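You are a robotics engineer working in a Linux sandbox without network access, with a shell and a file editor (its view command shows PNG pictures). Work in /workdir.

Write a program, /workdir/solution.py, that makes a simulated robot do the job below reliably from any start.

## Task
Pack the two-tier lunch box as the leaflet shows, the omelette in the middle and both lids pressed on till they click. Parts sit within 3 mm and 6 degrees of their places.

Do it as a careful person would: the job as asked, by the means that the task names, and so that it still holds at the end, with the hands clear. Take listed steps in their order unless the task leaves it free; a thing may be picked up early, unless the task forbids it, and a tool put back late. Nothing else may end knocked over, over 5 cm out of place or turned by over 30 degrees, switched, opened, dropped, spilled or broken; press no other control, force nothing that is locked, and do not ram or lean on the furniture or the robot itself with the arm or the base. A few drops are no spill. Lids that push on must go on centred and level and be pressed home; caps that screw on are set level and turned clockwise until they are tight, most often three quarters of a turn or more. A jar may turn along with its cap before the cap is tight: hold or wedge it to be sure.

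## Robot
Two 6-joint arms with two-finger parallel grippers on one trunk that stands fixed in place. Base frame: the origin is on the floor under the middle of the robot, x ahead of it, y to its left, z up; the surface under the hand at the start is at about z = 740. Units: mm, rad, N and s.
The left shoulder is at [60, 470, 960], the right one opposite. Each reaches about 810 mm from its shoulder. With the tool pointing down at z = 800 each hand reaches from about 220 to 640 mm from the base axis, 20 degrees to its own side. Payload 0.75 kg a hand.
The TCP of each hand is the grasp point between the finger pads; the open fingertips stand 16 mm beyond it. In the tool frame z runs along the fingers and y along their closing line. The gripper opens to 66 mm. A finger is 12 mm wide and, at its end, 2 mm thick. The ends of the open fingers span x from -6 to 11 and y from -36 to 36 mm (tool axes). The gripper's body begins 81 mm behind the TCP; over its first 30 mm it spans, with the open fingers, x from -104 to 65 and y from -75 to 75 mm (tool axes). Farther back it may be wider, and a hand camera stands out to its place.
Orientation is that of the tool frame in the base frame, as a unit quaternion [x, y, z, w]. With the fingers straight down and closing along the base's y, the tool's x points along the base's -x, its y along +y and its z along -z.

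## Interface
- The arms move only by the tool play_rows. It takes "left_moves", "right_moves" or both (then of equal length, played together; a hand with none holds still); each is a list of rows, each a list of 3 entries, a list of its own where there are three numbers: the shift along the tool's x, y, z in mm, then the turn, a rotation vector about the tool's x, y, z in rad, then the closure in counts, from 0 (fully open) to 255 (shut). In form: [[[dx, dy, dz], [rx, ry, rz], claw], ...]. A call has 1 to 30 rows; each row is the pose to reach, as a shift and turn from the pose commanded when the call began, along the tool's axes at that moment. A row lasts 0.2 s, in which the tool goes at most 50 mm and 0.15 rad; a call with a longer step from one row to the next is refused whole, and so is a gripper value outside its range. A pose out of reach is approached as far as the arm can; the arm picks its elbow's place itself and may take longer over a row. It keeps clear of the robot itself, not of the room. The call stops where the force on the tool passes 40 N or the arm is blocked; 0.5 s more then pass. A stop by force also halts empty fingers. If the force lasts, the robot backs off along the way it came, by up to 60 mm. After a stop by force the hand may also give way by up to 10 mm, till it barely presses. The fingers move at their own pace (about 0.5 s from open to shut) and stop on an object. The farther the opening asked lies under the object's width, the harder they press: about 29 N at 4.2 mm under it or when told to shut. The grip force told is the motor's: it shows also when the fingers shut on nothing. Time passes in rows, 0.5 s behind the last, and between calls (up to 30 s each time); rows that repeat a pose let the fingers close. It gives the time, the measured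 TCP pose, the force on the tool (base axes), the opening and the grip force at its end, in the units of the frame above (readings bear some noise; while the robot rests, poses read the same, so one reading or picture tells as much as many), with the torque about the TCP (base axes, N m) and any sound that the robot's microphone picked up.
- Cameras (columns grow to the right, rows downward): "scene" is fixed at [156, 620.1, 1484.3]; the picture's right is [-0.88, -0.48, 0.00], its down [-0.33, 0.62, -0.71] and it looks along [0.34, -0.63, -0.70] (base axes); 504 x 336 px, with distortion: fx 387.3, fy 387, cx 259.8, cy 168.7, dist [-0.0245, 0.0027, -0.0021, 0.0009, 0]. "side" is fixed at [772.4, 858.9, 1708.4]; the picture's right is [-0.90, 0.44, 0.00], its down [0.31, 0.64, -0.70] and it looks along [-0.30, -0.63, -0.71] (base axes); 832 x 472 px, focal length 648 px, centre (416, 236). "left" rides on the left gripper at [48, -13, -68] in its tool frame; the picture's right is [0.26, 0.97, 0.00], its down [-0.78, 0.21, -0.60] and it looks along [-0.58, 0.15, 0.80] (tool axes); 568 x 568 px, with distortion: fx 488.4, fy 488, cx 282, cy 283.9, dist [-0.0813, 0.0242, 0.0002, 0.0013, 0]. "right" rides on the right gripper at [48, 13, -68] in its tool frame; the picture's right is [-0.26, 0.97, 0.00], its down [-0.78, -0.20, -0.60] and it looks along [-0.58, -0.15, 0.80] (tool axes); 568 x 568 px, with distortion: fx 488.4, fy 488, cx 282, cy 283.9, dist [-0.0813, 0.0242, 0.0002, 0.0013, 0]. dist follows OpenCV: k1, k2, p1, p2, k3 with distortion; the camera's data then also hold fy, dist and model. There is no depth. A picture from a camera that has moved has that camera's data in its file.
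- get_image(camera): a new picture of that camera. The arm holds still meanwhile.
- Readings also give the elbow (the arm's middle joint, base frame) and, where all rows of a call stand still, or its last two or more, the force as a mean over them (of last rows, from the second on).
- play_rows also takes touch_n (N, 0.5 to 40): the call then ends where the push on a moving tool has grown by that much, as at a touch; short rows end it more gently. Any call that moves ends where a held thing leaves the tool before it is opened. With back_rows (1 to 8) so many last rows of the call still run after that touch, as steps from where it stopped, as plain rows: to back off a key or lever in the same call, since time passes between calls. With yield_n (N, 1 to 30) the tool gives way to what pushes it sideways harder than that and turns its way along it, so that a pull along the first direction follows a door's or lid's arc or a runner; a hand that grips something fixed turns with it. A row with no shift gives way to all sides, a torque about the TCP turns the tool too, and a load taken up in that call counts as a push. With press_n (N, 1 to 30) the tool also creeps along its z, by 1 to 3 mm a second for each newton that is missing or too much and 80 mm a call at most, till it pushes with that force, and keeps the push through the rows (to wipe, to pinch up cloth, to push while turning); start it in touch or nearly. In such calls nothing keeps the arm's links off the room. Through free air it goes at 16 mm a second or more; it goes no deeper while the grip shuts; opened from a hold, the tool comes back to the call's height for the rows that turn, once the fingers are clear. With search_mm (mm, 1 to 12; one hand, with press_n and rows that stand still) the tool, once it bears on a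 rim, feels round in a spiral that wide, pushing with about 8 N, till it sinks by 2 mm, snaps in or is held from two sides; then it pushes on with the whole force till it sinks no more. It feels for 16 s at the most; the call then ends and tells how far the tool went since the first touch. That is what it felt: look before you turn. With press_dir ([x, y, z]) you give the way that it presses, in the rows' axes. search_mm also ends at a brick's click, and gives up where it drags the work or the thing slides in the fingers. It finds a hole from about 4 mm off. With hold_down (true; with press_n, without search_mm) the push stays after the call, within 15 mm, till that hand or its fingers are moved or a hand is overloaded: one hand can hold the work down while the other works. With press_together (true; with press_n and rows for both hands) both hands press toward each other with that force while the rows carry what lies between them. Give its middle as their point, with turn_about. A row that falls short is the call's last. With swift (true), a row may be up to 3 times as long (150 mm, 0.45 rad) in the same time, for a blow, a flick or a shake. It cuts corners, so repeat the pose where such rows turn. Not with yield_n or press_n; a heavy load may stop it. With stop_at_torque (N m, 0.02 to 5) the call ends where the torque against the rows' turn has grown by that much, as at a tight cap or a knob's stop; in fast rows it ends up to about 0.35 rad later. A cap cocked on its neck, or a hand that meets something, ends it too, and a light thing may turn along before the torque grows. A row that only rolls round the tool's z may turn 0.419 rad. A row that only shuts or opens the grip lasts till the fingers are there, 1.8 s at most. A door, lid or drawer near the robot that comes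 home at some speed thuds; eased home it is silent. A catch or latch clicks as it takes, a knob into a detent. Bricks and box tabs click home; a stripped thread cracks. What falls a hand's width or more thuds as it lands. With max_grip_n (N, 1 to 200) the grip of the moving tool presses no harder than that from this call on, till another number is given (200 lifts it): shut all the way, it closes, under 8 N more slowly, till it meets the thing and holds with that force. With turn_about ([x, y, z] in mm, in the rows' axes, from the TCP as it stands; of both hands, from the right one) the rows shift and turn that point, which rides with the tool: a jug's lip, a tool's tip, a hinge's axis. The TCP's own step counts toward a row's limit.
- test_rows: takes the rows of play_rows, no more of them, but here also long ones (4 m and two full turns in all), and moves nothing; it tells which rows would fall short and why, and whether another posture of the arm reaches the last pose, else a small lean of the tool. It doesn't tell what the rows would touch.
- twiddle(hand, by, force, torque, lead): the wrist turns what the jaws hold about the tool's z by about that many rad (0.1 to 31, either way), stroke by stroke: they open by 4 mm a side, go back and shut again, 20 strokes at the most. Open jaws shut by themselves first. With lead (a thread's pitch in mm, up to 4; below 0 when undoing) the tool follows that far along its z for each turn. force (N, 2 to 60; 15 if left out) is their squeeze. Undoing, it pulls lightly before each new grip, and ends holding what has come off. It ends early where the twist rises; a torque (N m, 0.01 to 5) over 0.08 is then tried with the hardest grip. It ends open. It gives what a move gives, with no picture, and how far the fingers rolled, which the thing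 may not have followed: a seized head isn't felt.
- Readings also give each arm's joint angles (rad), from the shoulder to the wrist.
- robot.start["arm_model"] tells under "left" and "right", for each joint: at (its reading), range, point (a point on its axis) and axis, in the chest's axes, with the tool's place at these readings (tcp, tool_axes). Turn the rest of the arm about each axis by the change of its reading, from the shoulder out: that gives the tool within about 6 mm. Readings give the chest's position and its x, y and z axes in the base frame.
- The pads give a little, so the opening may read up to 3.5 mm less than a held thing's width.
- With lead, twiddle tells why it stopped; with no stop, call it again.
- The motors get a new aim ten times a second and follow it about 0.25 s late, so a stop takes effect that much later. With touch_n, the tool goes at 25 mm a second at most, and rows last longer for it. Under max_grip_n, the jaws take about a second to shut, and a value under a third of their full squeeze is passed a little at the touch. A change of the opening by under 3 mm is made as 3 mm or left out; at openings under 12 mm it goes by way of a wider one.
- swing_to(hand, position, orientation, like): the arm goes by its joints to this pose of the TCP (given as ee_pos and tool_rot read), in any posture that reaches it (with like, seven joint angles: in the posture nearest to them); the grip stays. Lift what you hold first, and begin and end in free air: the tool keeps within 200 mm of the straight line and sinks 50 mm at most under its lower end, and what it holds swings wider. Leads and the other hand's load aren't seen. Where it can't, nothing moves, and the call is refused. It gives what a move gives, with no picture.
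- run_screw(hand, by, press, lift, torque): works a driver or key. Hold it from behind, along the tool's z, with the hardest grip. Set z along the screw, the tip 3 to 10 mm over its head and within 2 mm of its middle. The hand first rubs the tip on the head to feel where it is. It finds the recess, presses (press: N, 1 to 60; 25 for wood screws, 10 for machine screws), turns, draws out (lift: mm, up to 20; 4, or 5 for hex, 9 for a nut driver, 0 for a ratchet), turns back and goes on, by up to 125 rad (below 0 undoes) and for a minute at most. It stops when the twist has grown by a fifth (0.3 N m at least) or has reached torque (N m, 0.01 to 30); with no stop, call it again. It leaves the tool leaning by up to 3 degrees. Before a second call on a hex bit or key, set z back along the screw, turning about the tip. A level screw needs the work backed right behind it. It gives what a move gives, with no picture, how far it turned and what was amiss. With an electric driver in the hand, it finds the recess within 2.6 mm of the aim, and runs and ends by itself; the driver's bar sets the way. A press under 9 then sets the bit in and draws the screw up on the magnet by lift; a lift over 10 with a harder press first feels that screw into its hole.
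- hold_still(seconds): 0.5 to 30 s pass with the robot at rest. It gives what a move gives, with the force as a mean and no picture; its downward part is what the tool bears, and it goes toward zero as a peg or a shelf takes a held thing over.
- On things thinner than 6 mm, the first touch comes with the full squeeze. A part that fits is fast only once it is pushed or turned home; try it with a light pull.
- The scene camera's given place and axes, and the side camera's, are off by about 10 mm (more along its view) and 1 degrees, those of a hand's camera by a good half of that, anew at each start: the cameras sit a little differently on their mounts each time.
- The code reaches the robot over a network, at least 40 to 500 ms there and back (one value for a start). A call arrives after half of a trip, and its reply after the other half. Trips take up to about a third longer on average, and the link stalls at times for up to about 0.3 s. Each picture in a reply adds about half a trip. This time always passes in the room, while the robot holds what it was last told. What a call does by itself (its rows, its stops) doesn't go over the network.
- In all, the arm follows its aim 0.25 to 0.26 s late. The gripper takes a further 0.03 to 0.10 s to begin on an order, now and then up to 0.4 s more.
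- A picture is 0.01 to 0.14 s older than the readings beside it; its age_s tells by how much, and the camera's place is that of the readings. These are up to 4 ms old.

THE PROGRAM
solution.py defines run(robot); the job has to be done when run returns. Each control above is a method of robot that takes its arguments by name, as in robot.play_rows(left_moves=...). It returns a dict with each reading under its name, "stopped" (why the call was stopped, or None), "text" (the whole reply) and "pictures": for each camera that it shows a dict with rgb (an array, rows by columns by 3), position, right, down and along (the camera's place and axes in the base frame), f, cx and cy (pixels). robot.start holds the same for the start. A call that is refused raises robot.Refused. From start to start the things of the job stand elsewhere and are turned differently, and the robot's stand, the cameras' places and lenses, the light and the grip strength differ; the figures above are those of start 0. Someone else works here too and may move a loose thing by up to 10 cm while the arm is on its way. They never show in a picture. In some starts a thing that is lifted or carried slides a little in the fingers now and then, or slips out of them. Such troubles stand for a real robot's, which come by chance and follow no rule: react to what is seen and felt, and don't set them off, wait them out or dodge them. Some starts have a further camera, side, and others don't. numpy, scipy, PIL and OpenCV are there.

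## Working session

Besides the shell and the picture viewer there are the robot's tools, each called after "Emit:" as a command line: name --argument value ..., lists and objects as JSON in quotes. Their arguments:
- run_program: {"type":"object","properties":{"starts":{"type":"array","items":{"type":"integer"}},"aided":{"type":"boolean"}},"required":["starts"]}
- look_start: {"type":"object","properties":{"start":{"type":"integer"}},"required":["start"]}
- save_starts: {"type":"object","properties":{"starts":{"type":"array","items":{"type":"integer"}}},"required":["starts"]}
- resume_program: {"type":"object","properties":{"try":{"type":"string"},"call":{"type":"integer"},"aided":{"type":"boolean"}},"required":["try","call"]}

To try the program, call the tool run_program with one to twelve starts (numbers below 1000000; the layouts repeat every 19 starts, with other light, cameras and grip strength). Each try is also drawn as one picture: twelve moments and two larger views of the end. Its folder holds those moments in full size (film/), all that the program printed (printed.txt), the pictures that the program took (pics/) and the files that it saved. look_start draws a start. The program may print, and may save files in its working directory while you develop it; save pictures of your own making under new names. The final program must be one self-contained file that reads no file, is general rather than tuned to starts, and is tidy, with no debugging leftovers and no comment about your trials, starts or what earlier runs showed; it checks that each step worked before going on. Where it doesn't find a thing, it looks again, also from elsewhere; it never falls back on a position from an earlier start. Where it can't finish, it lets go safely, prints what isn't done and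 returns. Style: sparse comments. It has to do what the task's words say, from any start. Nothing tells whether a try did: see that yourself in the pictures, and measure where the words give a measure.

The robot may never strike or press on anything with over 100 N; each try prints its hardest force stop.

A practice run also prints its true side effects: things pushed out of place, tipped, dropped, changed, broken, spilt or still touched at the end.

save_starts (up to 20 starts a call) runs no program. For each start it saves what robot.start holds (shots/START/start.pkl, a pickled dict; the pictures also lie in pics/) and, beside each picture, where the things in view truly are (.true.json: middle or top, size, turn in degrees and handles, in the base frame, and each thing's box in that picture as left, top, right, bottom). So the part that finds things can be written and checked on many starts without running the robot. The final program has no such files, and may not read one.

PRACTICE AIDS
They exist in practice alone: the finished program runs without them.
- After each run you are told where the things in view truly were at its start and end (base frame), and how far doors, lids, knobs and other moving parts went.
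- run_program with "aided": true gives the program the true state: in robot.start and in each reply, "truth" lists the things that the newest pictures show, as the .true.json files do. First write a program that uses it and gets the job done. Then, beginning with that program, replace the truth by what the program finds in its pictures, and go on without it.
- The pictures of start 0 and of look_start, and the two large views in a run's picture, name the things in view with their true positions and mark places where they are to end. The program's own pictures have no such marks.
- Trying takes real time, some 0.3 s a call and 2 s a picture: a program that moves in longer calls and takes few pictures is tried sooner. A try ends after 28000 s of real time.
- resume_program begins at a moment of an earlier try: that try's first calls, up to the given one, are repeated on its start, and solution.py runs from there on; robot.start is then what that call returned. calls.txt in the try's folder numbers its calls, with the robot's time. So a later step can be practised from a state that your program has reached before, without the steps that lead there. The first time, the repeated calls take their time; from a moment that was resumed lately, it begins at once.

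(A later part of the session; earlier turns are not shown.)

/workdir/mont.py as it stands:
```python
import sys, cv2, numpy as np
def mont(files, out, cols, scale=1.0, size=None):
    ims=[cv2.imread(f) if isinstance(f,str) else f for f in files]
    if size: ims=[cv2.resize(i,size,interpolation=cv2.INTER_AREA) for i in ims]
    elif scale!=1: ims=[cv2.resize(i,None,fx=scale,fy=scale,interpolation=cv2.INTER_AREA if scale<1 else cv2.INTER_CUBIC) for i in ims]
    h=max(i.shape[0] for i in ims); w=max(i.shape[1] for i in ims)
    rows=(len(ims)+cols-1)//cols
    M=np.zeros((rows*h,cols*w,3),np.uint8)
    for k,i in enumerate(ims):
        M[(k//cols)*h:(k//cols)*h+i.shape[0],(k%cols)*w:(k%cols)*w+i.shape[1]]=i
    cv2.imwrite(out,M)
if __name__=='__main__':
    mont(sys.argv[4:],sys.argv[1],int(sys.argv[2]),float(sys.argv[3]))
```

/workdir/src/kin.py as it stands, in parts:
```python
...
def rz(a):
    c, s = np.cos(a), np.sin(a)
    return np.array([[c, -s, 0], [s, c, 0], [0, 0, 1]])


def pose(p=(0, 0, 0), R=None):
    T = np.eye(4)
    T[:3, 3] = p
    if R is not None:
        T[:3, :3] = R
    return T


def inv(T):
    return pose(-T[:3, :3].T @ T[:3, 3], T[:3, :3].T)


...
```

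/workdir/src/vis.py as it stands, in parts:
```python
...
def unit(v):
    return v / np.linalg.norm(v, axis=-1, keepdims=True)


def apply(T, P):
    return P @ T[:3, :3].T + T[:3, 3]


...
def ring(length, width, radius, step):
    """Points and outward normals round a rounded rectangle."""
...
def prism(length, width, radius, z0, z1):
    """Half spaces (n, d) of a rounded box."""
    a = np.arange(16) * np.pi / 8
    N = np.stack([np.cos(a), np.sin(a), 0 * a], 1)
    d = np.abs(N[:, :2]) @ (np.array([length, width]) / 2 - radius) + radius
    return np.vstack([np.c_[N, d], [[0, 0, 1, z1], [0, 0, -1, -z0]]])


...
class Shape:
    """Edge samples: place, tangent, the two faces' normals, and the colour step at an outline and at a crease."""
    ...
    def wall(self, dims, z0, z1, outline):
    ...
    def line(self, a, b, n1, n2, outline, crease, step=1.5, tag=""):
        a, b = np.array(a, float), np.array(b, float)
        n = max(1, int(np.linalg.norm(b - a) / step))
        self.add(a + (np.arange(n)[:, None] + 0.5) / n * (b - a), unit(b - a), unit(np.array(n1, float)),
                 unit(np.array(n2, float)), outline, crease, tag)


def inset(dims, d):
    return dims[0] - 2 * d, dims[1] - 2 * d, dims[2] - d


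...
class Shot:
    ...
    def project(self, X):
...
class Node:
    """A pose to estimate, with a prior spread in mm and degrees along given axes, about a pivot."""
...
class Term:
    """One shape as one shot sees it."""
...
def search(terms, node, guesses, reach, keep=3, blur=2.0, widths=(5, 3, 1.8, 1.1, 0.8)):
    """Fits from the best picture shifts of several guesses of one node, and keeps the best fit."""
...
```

```bash
cd /workdir; cat > src/parts.py <<'E'


BOX, TIER, CUP = (172.0, 58.0, 12.0), (166.0, 52.0, 9.0), (44.0, 44.0, 7.0)
HEIGHT = {"rice": 42.0, "inner": 18.0, "upper": 32.0, "lid": 28.0, "bean": 42.0, "omelette": 42.0, "tomato": 42.0,
          "divider": 41.0, "rack": 22.0}
PLUG, SLOT, POCKET = 8.0, 27.0, 21.0
TIP = np.array([3.0, 0, 16.0])


def inner_lid():
    s = Shape()
    s.rim(BOX, 18, WHITE, LIGHT, tag="top")
    s.rim(inset(BOX, 2.4), 18, LIGHT, LIGHT, side=-1, tag="inner")
    s.rim(BOX, PLUG, WHITE, NONE, face=-1, tag="foot")
    s.wall(BOX, PLUG, 18, WHITE)
    s.solids.append(prism(*inset(BOX, 2.5), 0, PLUG))
    return s


def top_lid():
    s = Shape()
    P, N = ring(*BOX, 2.5)
    s.add(P + 25 * UP, np.cross(UP, N), unit(N + UP), N, RED, NONE, "shoulder")
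    P, N = ring(*inset(BOX, 3), 2.5)
    s.add(P + 28 * UP, np.cross(UP, N), UP, unit(N + UP), RED, NONE, "top")
    s.rim(BOX, 0, RED, NONE, face=-1, tag="foot")
    s.wall(BOX, 0, 25, RED)
    for x, side in ((51, -1), (53, 1), (56, -1), (58, 1)):
        for end in (1, -1):
            s.line([end * x, -22, 28], [end * x, 22, 28], UP, UP + [0.02 * side * end, 0, 0], NONE, [0, 1.2, -0.6], 3, x)
    return s


def divider(at=(0, 0, 0), s=None, lowest=0.0):
    s, at = s or Shape(), np.array(at, float)
    outline = np.array([[22.5, 0, lowest], [22.5, 0, 38], [19.5, 0, 41], [-19.5, 0, 41], [-22.5, 0, 38], [-22.5, 0, lowest]])
    normals = [np.cross([0, 1, 0], unit(b - a)) for a, b in zip(outline, outline[1:])]
    for k, (a, b, n) in enumerate(zip(outline, outline[1:], normals)):
        for y in (1, -1):
            o = at + [0, 1.5 * y, 0]
            s.line(a + o, b + o, n, [0, y, 0], WHITE, LIGHT * (n[2] > 0.5), 1.2, "top" if k == 2 else "side")
        if k:
            s.line(a + at - [0, 1.2, 0], a + at + [0, 1.2, 0], *sorted(normals[k - 1:k + 1], key=lambda v: -v[2]),
                   WHITE, LIGHT, 0.6, f"end{k}")
    solid = np.array([list(n) + [n @ a] for n, a in zip(normals, outline)] + [[0, 1, 0, 1.5], [0, -1, 0, 1.5], [0, 0, -1, 0]])
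    solid[:, 3] += solid[:, :3] @ at
    s.solids.append(solid)
    return s


def rack():
    s = Shape()
    s.rim((68, 74, 2), 10, RED + YELLOW * 0.5, LIGHT, tag="top")
    s.rim((68, 74, 2), 0, RED + YELLOW * 0.5, NONE, face=-1, tag="foot")
    s.solids.append(prism(68, 74, 2, 0, 10))
    for y in (-POCKET, POCKET):
        solid = prism(56, 14, 5, 10, 22)
        solid[:, 3] += solid[:, 1] * y
        s.solids.append(solid)
    return s


def finger_outline(opening, side):
    """Corners of a finger's outline in the tool frame: outer edge, tip, inner edge."""
    V = np.array([[20.9, 29.3, -47], [7.9, 2.4, 16], [7.9, 0, 16], [-1.9, 0, 16], [-24.9, 6.4, -48.5]])
    return (V + [0, opening / 2, 0]) * [1, side, 1]


def fingers(opening):
    s = Shape()
    for side in (1, -1):
        V = finger_outline(opening, side)
        s.line(V[1], V[1] * 0.5 + V[0] * 0.5, [1, 0, 0.4], [0, side, 0.4], -LIGHT, NONE, 0.7)
        s.line(V[2], V[3], UP, [0, -side, 0], -LIGHT, NONE, 0.4)
        s.line(V[3], V[3] * 0.35 + V[4] * 0.65, [-1, 0, 0.3], [0, -side, 0], -LIGHT, NONE, 0.9)
    return s


def hide_fingers(shot, mount, opening):
    covered = np.zeros(shot.free.shape, np.uint8)
    for side in (1, -1):
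        V = apply(inv(mount), finger_outline(opening, side))
        uv = shot.project(np.vstack([np.linspace(a, b, 12) for a, b in zip(V, V[1:])]))
        cv2.fillPoly(covered, [np.rint(np.vstack([uv, [shot.c[0] + side * 900, 1100]])).astype(np.int32)], 1)
    shot.free[cv2.dilate(covered, np.ones((9, 9), np.uint8)) > 0] = 0


SHAPES = {"rice": tub(BOX, 42, 2, RED, RED), "inner": inner_lid(), "upper": tub(TIER, 32, 2, -LIGHT, LIGHT),
          "lid": top_lid(), "bean": tub(CUP, 42, 1.5, GREEN, LIGHT), "omelette": tub(CUP, 42, 1.5, YELLOW, LIGHT),
          "tomato": tub(CUP, 42, 1.5, RED, LIGHT), "divider": divider(lowest=12), "rack": rack()}


def find_mount(shot, given, opening):
    cam = Node(given, [5, 5, 5, 0.5, 0.5, 0.5])
    guesses = [np.r_[given[:3, 2] * d, 0, 0, 0] for d in range(-20, 21, 2)]
    score = search([Term(shot, cam, Node(np.eye(4)), fingers(opening))], cam, guesses, 100, keep=4)
    return cam.T, score
E
cat > dev.py <<'E'
import sys,pickle,glob,json,time,os
for _f in ('kin','vis','parts'): exec(compile(open(f'/workdir/src/{_f}.py').read(),_f+'.py','exec'))
from mont import mont
from scipy.optimize import least_squares
np.set_printoptions(precision=2,suppress=True,linewidth=200)
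NAMES={'rice tier':'rice','upper tier':'upper','inner lid':'inner','lunch box lid':'lid','bean cup':'bean','omelette cup':'omelette','tomato cup':'tomato','divider':'divider','divider rack':'rack'}
def truth_poses(things):
    out={}
    for t in things:
        if t['name'] in NAMES:
            n=NAMES[t['name']]; k=n+('2' if n in out else '')
            out[k]=pose([*t['centre'][:2],t['foot_top_z'][0]],rz(np.radians(t['yaw']+(90 if n=='rack' else 0))))
    return out
def tool(r,h): return pose(r[h+'_ee_pos'], Rot.from_quat(r[h+'_tool_rot']).as_matrix())
def draw(shot,terms,scale=1,im=None):
    if im is None: im=cv2.resize(shot.rgb[...,::-1].astype(np.uint8),None,fx=scale,fy=scale,interpolation=cv2.INTER_CUBIC)
    for t in terms:
        if t.shot is shot and t.count:
            for u,s in zip(t.uv,t.support): cv2.circle(im,tuple(((u+.5)*scale*16-8).round().astype(int)),12,(255,255,0) if s>.4 else (255,0,255),-1,cv2.LINE_AA,4)
    return im
E
cat > camfit.py <<'E'
exec(open('dev.py').read())
OUT={}; ims=[]
for run in sys.argv[1:]:
    LOG,PICS=pickle.load(open(f'runs/{run}/log.pkl','rb'))
    TP=truth_poses(PICS[0]['truth']); mounts={}; rec=[]
    for k,P in enumerate(PICS[3:]):
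        h=P['cam']; shot=Shot(P['pic']); tl=tool(P['r'],h)
        if h not in mounts:
            given=inv(tl)@shot.given; M,s=find_mount(shot,given,66); mounts[h]=(given,M); print(h,'mount',s,(M-given)[:3,3])
        given,M=mounts[h]; tl=shot.given@inv(given)
        hide_fingers(shot,M,66)
        cam=Node(tl@M,[10,10,10,3,3,3],tl[:3,3]); B={n:Node(T) for n,T in TP.items()}
        terms=[Term(shot,cam,B[n],SHAPES[n.rstrip('2')],[(B[m],SHAPES[m.rstrip('2')]) for m in B if m!=n]) for n in B if np.linalg.norm(TP[n][:3,3]-tl[:3,3])<330]
        g=[np.r_[cam.T[:3,2]*d,cam.T[:3,2]*a] for d in (-10,0,10) for a in (-.06,-.03,0,.03,.06)]
        s=search(terms,cam,g,60,keep=4,widths=(8,5,3,2,1.2,.8))
        print(run,k,h,P['tag'],round(s,2),cam.x[:3],np.degrees(cam.x[3:]),' tool axes',tl[:3,:3].T@cam.x[:3],tl[:3,:3].T@np.degrees(cam.x[3:]))
        rec.append(dict(h=h,tool=tl,true=cam.T@inv(M),M=M,score=s,k=k+3,q=np.delete(P['r'][h+'_joint angles'],2),cov=cam.cov))
        if k%3==1: ims.append(draw(shot,terms))
    OUT[run]=rec
pickle.dump(OUT,open('camfit.pkl','wb'))
mont(ims[:12],'v/a.png',4,0.75)
E
time python3 camfit.py 005_start1 005_start12 005_start14 > camfit.txt; grep -v start14 camfit.txt | cut -c5-130
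```

```text
t mount 0.9773323123150562 [-6.05  3.73  8.41]
start1 0 right  0.65 [-3.61  4.58  3.1 ] [ 3.35  0.82 -0.99]  tool axes [ 2.61  5.15 -3.2 ] [-3.44  0.16  1.  ]
start1 1 right rice tier 0.56 [-8.5   7.31  3.22] [ 2.93  2.26 -1.25]  tool axes [ 4.48  8.5  -6.6 ] [-2.49  1.75  2.44]
start1 2 right rice tier 0.59 [-3.81  4.91 -0.11] [ 2.79  0.11 -0.71]  tool axes [ 4.04  4.62 -0.98] [-2.65  0.37  1.07]
start1 3 right rice tier 0.6 [-3.52  5.32 -1.24] [ 2.04 -0.35 -1.32]  tool axes [5.18 3.9  0.53] [-1.94  0.48  1.43]
start1 4 right rice tier 0.59 [-2.19  4.13  6.05] [ 3.18  1.48 -0.85]  tool axes [ 3.09  3.34 -6.15] [-2.23  2.55  1.25]
start1 5 right rice tier 0.49 [-3.29  2.17 -2.04] [ 2.61 -0.15 -0.74]  tool axes [-1.95  3.66  1.57] [-0.58 -2.59  0.6 ]
start1 6 right lunch box lid 0.5 [0.56 5.86 1.92] [ 1.1  -0.5  -2.18]  tool axes [-2.98  5.09 -1.87] [-0.95 -1.08  2.04]
start1 7 right lunch box lid 0.81 [-3.91  5.09 -4.33] [ 1.94 -1.73 -0.91]  tool axes [6.76 0.56 3.75] [-2.49  0.05  1.16]
start1 8 right lunch box lid 0.56 [-2.32  6.71 -2.93] [ 0.68 -1.22 -1.39]  tool axes [-5.62  4.88  1.88] [ 0.45 -1.23  1.48]
start1 9 right lunch box lid 0.76 [-3.24  6.89 -6.25] [ 0.75 -1.98 -1.45]  tool axes [7.04 3.8  5.74] [-1.82 -0.88  1.59]
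start1 10 right lunch box lid 0.74 [-3.75  6.64 -3.58] [ 2.14 -0.48 -1.21]  tool axes [5.47 5.99 2.28] [-1.76 -0.22  1.77]
start1 11 right bean cup 0.63 [-8.16  7.59  6.15] [ 3.28  1.54 -0.61]  tool axes [ 8.72  4.88 -7.89] [-2.7   2.34  0.86]
start1 12 right bean cup 0.63 [-6.65  6.53  5.85] [ 2.79  1.09 -1.53]  tool axes [ 5.04  7.34 -6.47] [-2.56  0.78  2.04]
start1 13 right bean cup 0.6 [-1.93  4.47  0.38] [ 2.65 -0.82 -1.48]  tool axes [4.68 1.37 0.15] [-2.48  1.57  1.11]
start1 14 right tomato cup 0.57 [-3.81  4.66  0.65] [ 3.09  0.54 -1.09]  tool axes [-1.58  5.76 -0.96] [-2.12 -2.06  1.49]
start1 15 right tomato cup 0.57 [-1.26  2.83  1.31] [ 2.37 -0.52 -1.72]  tool axes [-2.97  1.4  -0.73] [ 0.74 -2.44  1.54]
start1 16 right tomato cup 0.62 [-3.15  3.55  2.54] [ 3.23  1.   -0.82]  tool axes [ 2.97  4.08 -1.86] [-3.46  0.32 -0.15]
start1 17 right omelette cup 0.63 [-5.02  7.18  1.18] [ 2.79  0.49 -1.15]  tool axes [ 2.59  8.43 -0.68] [-2.72 -0.46  1.32]
start1 18 right omelette cup 0.71 [-6.73  6.73  2.44] [ 2.09  1.16 -1.73]  tool axes [-2.2   8.91 -3.52] [-2.27 -1.15  1.49]
start1 19 right omelette cup 0.74 [-3.87  6.88  4.91] [ 3.36  0.17 -1.39]  tool axes [ 8.1   2.05 -4.07] [-2.33  2.52  1.23]
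 mount 0.9654614719496535 [ 4.03 -4.16 -4.69]
start1 20 left inner lid 0.61 [-1.17 -1.1   2.42] [-2.58  1.86  6.18]  tool axes [-0.74 -1.68 -2.25] [ 2.36 -2.36 -6.1 ]
start1 21 left inner lid 0.58 [-0.57 -0.85  4.84] [-1.83  2.76  5.42]  tool axes [ 1.54 -0.81 -4.63] [ 3.26  2.65 -4.76]
start1 22 left inner lid 0.58 [0.62 1.68 1.11] [-3.51  2.6   6.55]  tool axes [-0.19  1.79 -1.09] [ 3.22  1.32 -7.06]
start1 23 left inner lid 0.62 [ 0.74 -0.42  2.13] [-1.85  2.78  5.19]  tool axes [-0.14  0.44 -2.25] [ 4.48 -0.63 -4.2 ]
start1 24 left inner lid 0.61 [-0.65  1.01 -0.55] [-2.35  3.19  5.1 ]  tool axes [ 0.83 -0.59  0.84] [ 4.6  -2.35 -3.87]
start1 25 left upper tier 0.6 [ 1.28 -1.42  2.22] [-1.68  2.9   5.11]  tool axes [ 0.65 -1.81 -2.21] [-1.01  3.13 -5.16]
start1 26 left upper tier 0.67 [-3.23 -2.08  1.21] [-2.07  1.25  6.13]  tool axes [ 0.68 -3.75 -1.31] [ 3.43 -0.5  -5.61]
start1 27 left upper tier 0.64 [-2.01 -1.12  1.4 ] [-1.56  2.38  5.17]  tool axes [ 2.16  0.03 -1.61] [-0.31  2.84 -5.16]
start1 28 left upper tier 0.65 [-0.23 -2.84  2.92] [-2.39  1.82  6.75]  tool axes [-1.56 -2.82 -2.5 ] [ 2.26 -0.39 -7.02]
start1 29 left upper tier 0.66 [-2.82 -2.91  2.43] [-2.02  1.21  6.05]  tool axes [ 0.67 -4.12 -2.21] [ 3.11 -0.55 -5.67]
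start1 30 left divider rack 0.65 [ 0.72 -0.04  2.07] [-2.11  3.44  6.97]  tool axes [-1.24  0.39 -1.77] [ 1.26  0.91 -7.9 ]
start1 31 left divider rack 0.62 [-1.32 -0.32  2.83] [-1.41  2.79  5.81]  tool axes [ 1.3  -0.39 -2.83] [ 1.86  2.79 -5.68]
start1 32 left divider rack 0.61 [-1.49  1.52  3.63] [-2.4   3.31  5.71]  tool axes [ 0.55  1.92 -3.7 ] [ 0.66  3.92 -5.79]
start1 33 left divider rack 0.71 [-1.45  3.41  6.48] [-2.88  3.03  4.96]  tool axes [-1.04  2.8  -6.84] [-0.38  3.91 -5.16]
start1 34 left divider rack 0.63 [-2.36 -1.78  2.37] [-1.67  2.75  6.59]  tool axes [ 0.65 -2.91 -2.35] [ 2.94  0.98 -6.65]
start1 35 left rice tier 0.53 [1.32 1.68 2.99] [-3.59  4.1   5.61]  tool axes [-0.6   1.96 -3.05] [ 3.49 -0.17 -7.  ]
start1 36 left rice tier 0.53 [0.26 1.03 6.67] [-2.78  4.73  4.78]  tool axes [-0.9   0.38 -6.68] [ 4.2   0.39 -5.93]
start1 37 left rice tier 0.62 [ 0.28 -1.07  5.83] [-1.95  4.17  5.35]  tool axes [-2.28 -1.11 -5.36] [ 2.3   2.16 -6.31]
start1 38 left rice tier 0.52 [2.07 0.41 4.33] [-3.06  3.92  5.47]  tool axes [-2.22  1.46 -4.02] [ 3.37 -0.01 -6.58]
start1 39 left rice tier 0.55 [ 2.38 -1.57  9.25] [-3.84  3.19  4.31]  tool axes [-4.67 -0.52 -8.47] [ 4.   -0.57 -5.21]
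t mount 0.959766586850928 [-0.02 -0.2  -8.28]
start12 0 right  0.64 [-1.37 -4.62 -0.01] [ 2.69  2.9  -4.67]  tool axes [ 2.27 -4.25  0.02] [-3.22  2.31  4.66]
start12 1 right rice tier 0.52 [ 0.6  -7.21 -2.9 ] [ 2.27  3.19 -5.95]  tool axes [ 2.32 -6.93  2.69] [-0.04  3.1   6.41]
start12 2 right rice tier 0.71 [-3.05 -0.62  5.88] [ 1.09  3.26 -4.76]  tool axes [ 3.54  1.14 -5.52] [-2.84  2.15  4.66]
start12 3 right rice tier 0.6 [-1.47 -6.98  7.4 ] [ 1.71  3.52 -6.61]  tool axes [ 3.8  -0.38 -9.54] [-1.18 -0.94  7.53]
start12 4 right rice tier 0.62 [-1.1  -4.88  5.31] [ 2.09  3.35 -6.5 ]  tool axes [ 2.82  0.68 -6.69] [-1.17 -2.01  7.24]
start12 5 right rice tier 0.69 [-1.56 -4.02  1.28] [ 2.17  4.13 -4.63]  tool axes [ 0.63 -4.16 -1.6 ] [-0.25  4.28  4.98]
start12 6 right lunch box lid 0.68 [-5.47 -7.89 -6.84] [ 3.82  0.17 -3.7 ]  tool axes [ 4.25 -8.46  7.02] [-3.18  1.39  4.03]
start12 7 right lunch box lid 0.71 [ 1.11  1.57 -0.61] [ 1.72  2.75 -6.54]  tool axes [-1.12  1.43  0.87] [-0.93  2.18  6.91]
start12 8 right lunch box lid 0.7 [ 1.79 -2.98  4.38] [ 2.5   2.18 -5.63]  tool axes [-0.11 -2.87 -4.79] [-1.18 -1.21  6.31]
start12 9 right lunch box lid 0.78 [-2.59  0.81  0.25] [ 1.96  1.25 -5.95]  tool axes [ 0.82  2.56 -0.46] [-1.54 -0.57  6.17]
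start12 10 right lunch box lid 0.6 [-0.91 -0.42  6.93] [ 1.72  1.8  -5.83]  tool axes [-0.99  1.24 -6.82] [-0.62 -1.95  6.01]
start12 11 right bean cup 0.73 [0.19 2.17 6.46] [ 0.68  4.12 -5.78]  tool axes [ 1.23  2.08 -6.38] [-3.1   3.89  5.11]
start12 12 right bean cup 0.72 [-2.54 -3.24  8.84] [ 2.01  4.42 -5.87]  tool axes [ 2.87 -1.49 -9.2 ] [-2.85  3.05  6.37]
start12 13 right bean cup 0.57 [-4.35 -2.96  1.7 ] [ 0.66  2.59 -6.69]  tool axes [ 3.93  3.77 -0.95] [-4.36  0.18  5.73]
start12 14 right tomato cup 0.59 [-1.52 -0.81  5.69] [ 1.87  3.53 -5.61]  tool axes [ 1.36 -1.87 -5.48] [-0.47  4.45  5.24]
start12 15 right tomato cup 0.54 [-2.03 -5.17  1.41] [ 1.65  3.3  -6.12]  tool axes [ 5.5   0.15 -1.6 ] [-3.47  0.03  6.25]
start12 16 right tomato cup 0.64 [ 0.51 -1.07  8.65] [ 1.24  4.98 -5.51]  tool axes [ 1.5  -0.94 -8.55] [-2.95  4.71  5.09]
start12 17 right omelette cup 0.69 [-4.63 -0.64  1.86] [ 0.91  1.77 -6.07]  tool axes [ 2.89  3.94 -1.18] [-3.5  -0.05  5.34]
start12 18 right omelette cup 0.62 [-1.53 -3.83  5.48] [ 4.46  2.9  -5.09]  tool axes [-1.87 -3.47 -5.61] [-0.5   5.37  5.01]
start12 19 right omelette cup 0.68 [-3.83  0.22  3.22] [ 1.14  2.23 -6.06]  tool axes [ 2.84  3.3  -2.47] [-3.64  0.14  5.45]
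 mount 0.8967211155023491 [ 2.    4.96 -1.18]
start12 20 left inner lid 0.65 [2.34 7.03 1.48] [ 2.08  0.5  -0.88]  tool axes [-5.63  4.96 -0.92] [-1.96 -0.6   1.06]
start12 21 left inner lid 0.64 [ 1.94  4.11 -1.99] [ 2.23  1.06 -1.15]  tool axes [0.66 4.69 1.48] [-1.24  2.18  1.06]
start12 22 left inner lid 0.49 [-0.17  1.19 -2.75] [ 0.77  2.05 -1.21]  tool axes [1.81 0.23 2.38] [2.11 1.18 0.65]
start12 23 left inner lid 0.61 [ 0.82  8.69 -0.4 ] [ 0.96  0.37 -0.81]  tool axes [4.84 7.23 0.82] [-0.61  0.92  0.71]
start12 24 left inner lid 0.51 [ 1.52  0.47 -3.67] [ 1.47  1.59 -1.48]  tool axes [0.54 1.5  3.66] [0.5  2.22 1.31]
start12 25 left upper tier 0.6 [-0.56  4.04 -1.09] [ 1.84  0.56 -0.59]  tool axes [1.15 3.89 1.14] [-1.73  0.82  0.61]
start12 26 left upper tier 0.56 [-0.37  3.22 -2.15] [ 2.76 -0.11 -0.68]  tool axes [-0.33  3.23  2.15] [-2.5  -0.89  1.01]
start12 27 left upper tier 0.61 [-3.09  3.33  2.39] [ 1.43  0.43 -1.4 ]  tool axes [-0.87  4.14 -2.9 ] [-1.35 -0.99  1.18]
start12 28 left upper tier 0.58 [-2.09  2.49 -2.11] [ 1.61  0.68 -0.11]  tool axes [3.29 0.6  1.95] [-0.77  1.57  0.09]
start12 29 left upper tier 0.59 [-0.71  3.82 -2.36] [ 1.61  0.55 -0.65]  tool axes [0.59 4.03 2.02] [-1.57  0.44  0.82]
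start12 30 left divider rack 0.61 [ 1.89  4.49 -1.42] [ 2.19  1.27 -0.95]  tool axes [-0.01  4.97  1.05] [-1.45  2.03  1.05]
start12 31 left divider rack 0.66 [2.59 3.43 1.83] [ 1.71  1.73 -1.13]  tool axes [-4.07 -0.77 -2.18] [-2.37 -0.87  0.91]
start12 32 left divider rack 0.64 [5.25 4.89 1.03] [ 2.05  2.34 -0.84]  tool axes [-6.94 -1.63 -1.33] [-3.13 -0.34  0.68]
start12 33 left divider rack 0.59 [6.82 6.   1.13] [ 2.53  0.03 -0.33]  tool axes [-8.27  3.81  0.96] [-2.25 -0.66  1.  ]
start12 34 left divider rack 0.65 [4.5  5.76 0.05] [ 2.54  0.64 -0.76]  tool axes [-4.8   5.5   0.36] [-2.5   0.5   0.98]
start12 35 left rice tier 0.53 [3.69 4.86 4.56] [2.59 1.37 0.42]  tool axes [-4.39  4.89 -3.86] [-2.61  1.39  0.03]
start12 36 left rice tier 0.65 [ 5.5  10.18  4.76] [ 1.66  2.28 -0.65]  tool axes [ 4.77 10.75 -4.27] [0.46 2.78 0.66]
start12 37 left rice tier 0.6 [2.56 7.65 0.38] [ 1.66  2.02 -1.05]  tool axes [ 5.05  6.19 -1.17] [0.91 2.54 0.83]
start12 38 left rice tier 0.59 [3.99 6.99 4.92] [ 2.37  1.65 -0.38]  tool axes [ 4.77  6.81 -4.45] [0.39 2.84 0.48]
start12 39 left rice tier 0.69 [2.56 5.3  3.3 ] [ 2.52  1.33 -0.41]  tool axes [-1.02  5.66 -3.52] [-1.93  2.09  0.47]
t mount 0.9147496117469508 [ 3.02 -3.1  -3.91]
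 mount 0.9735724466609658 [-7.62 -2.28 -4.62]
real	1m24.596s
user	1m23.522s
sys	0m0.583s
```

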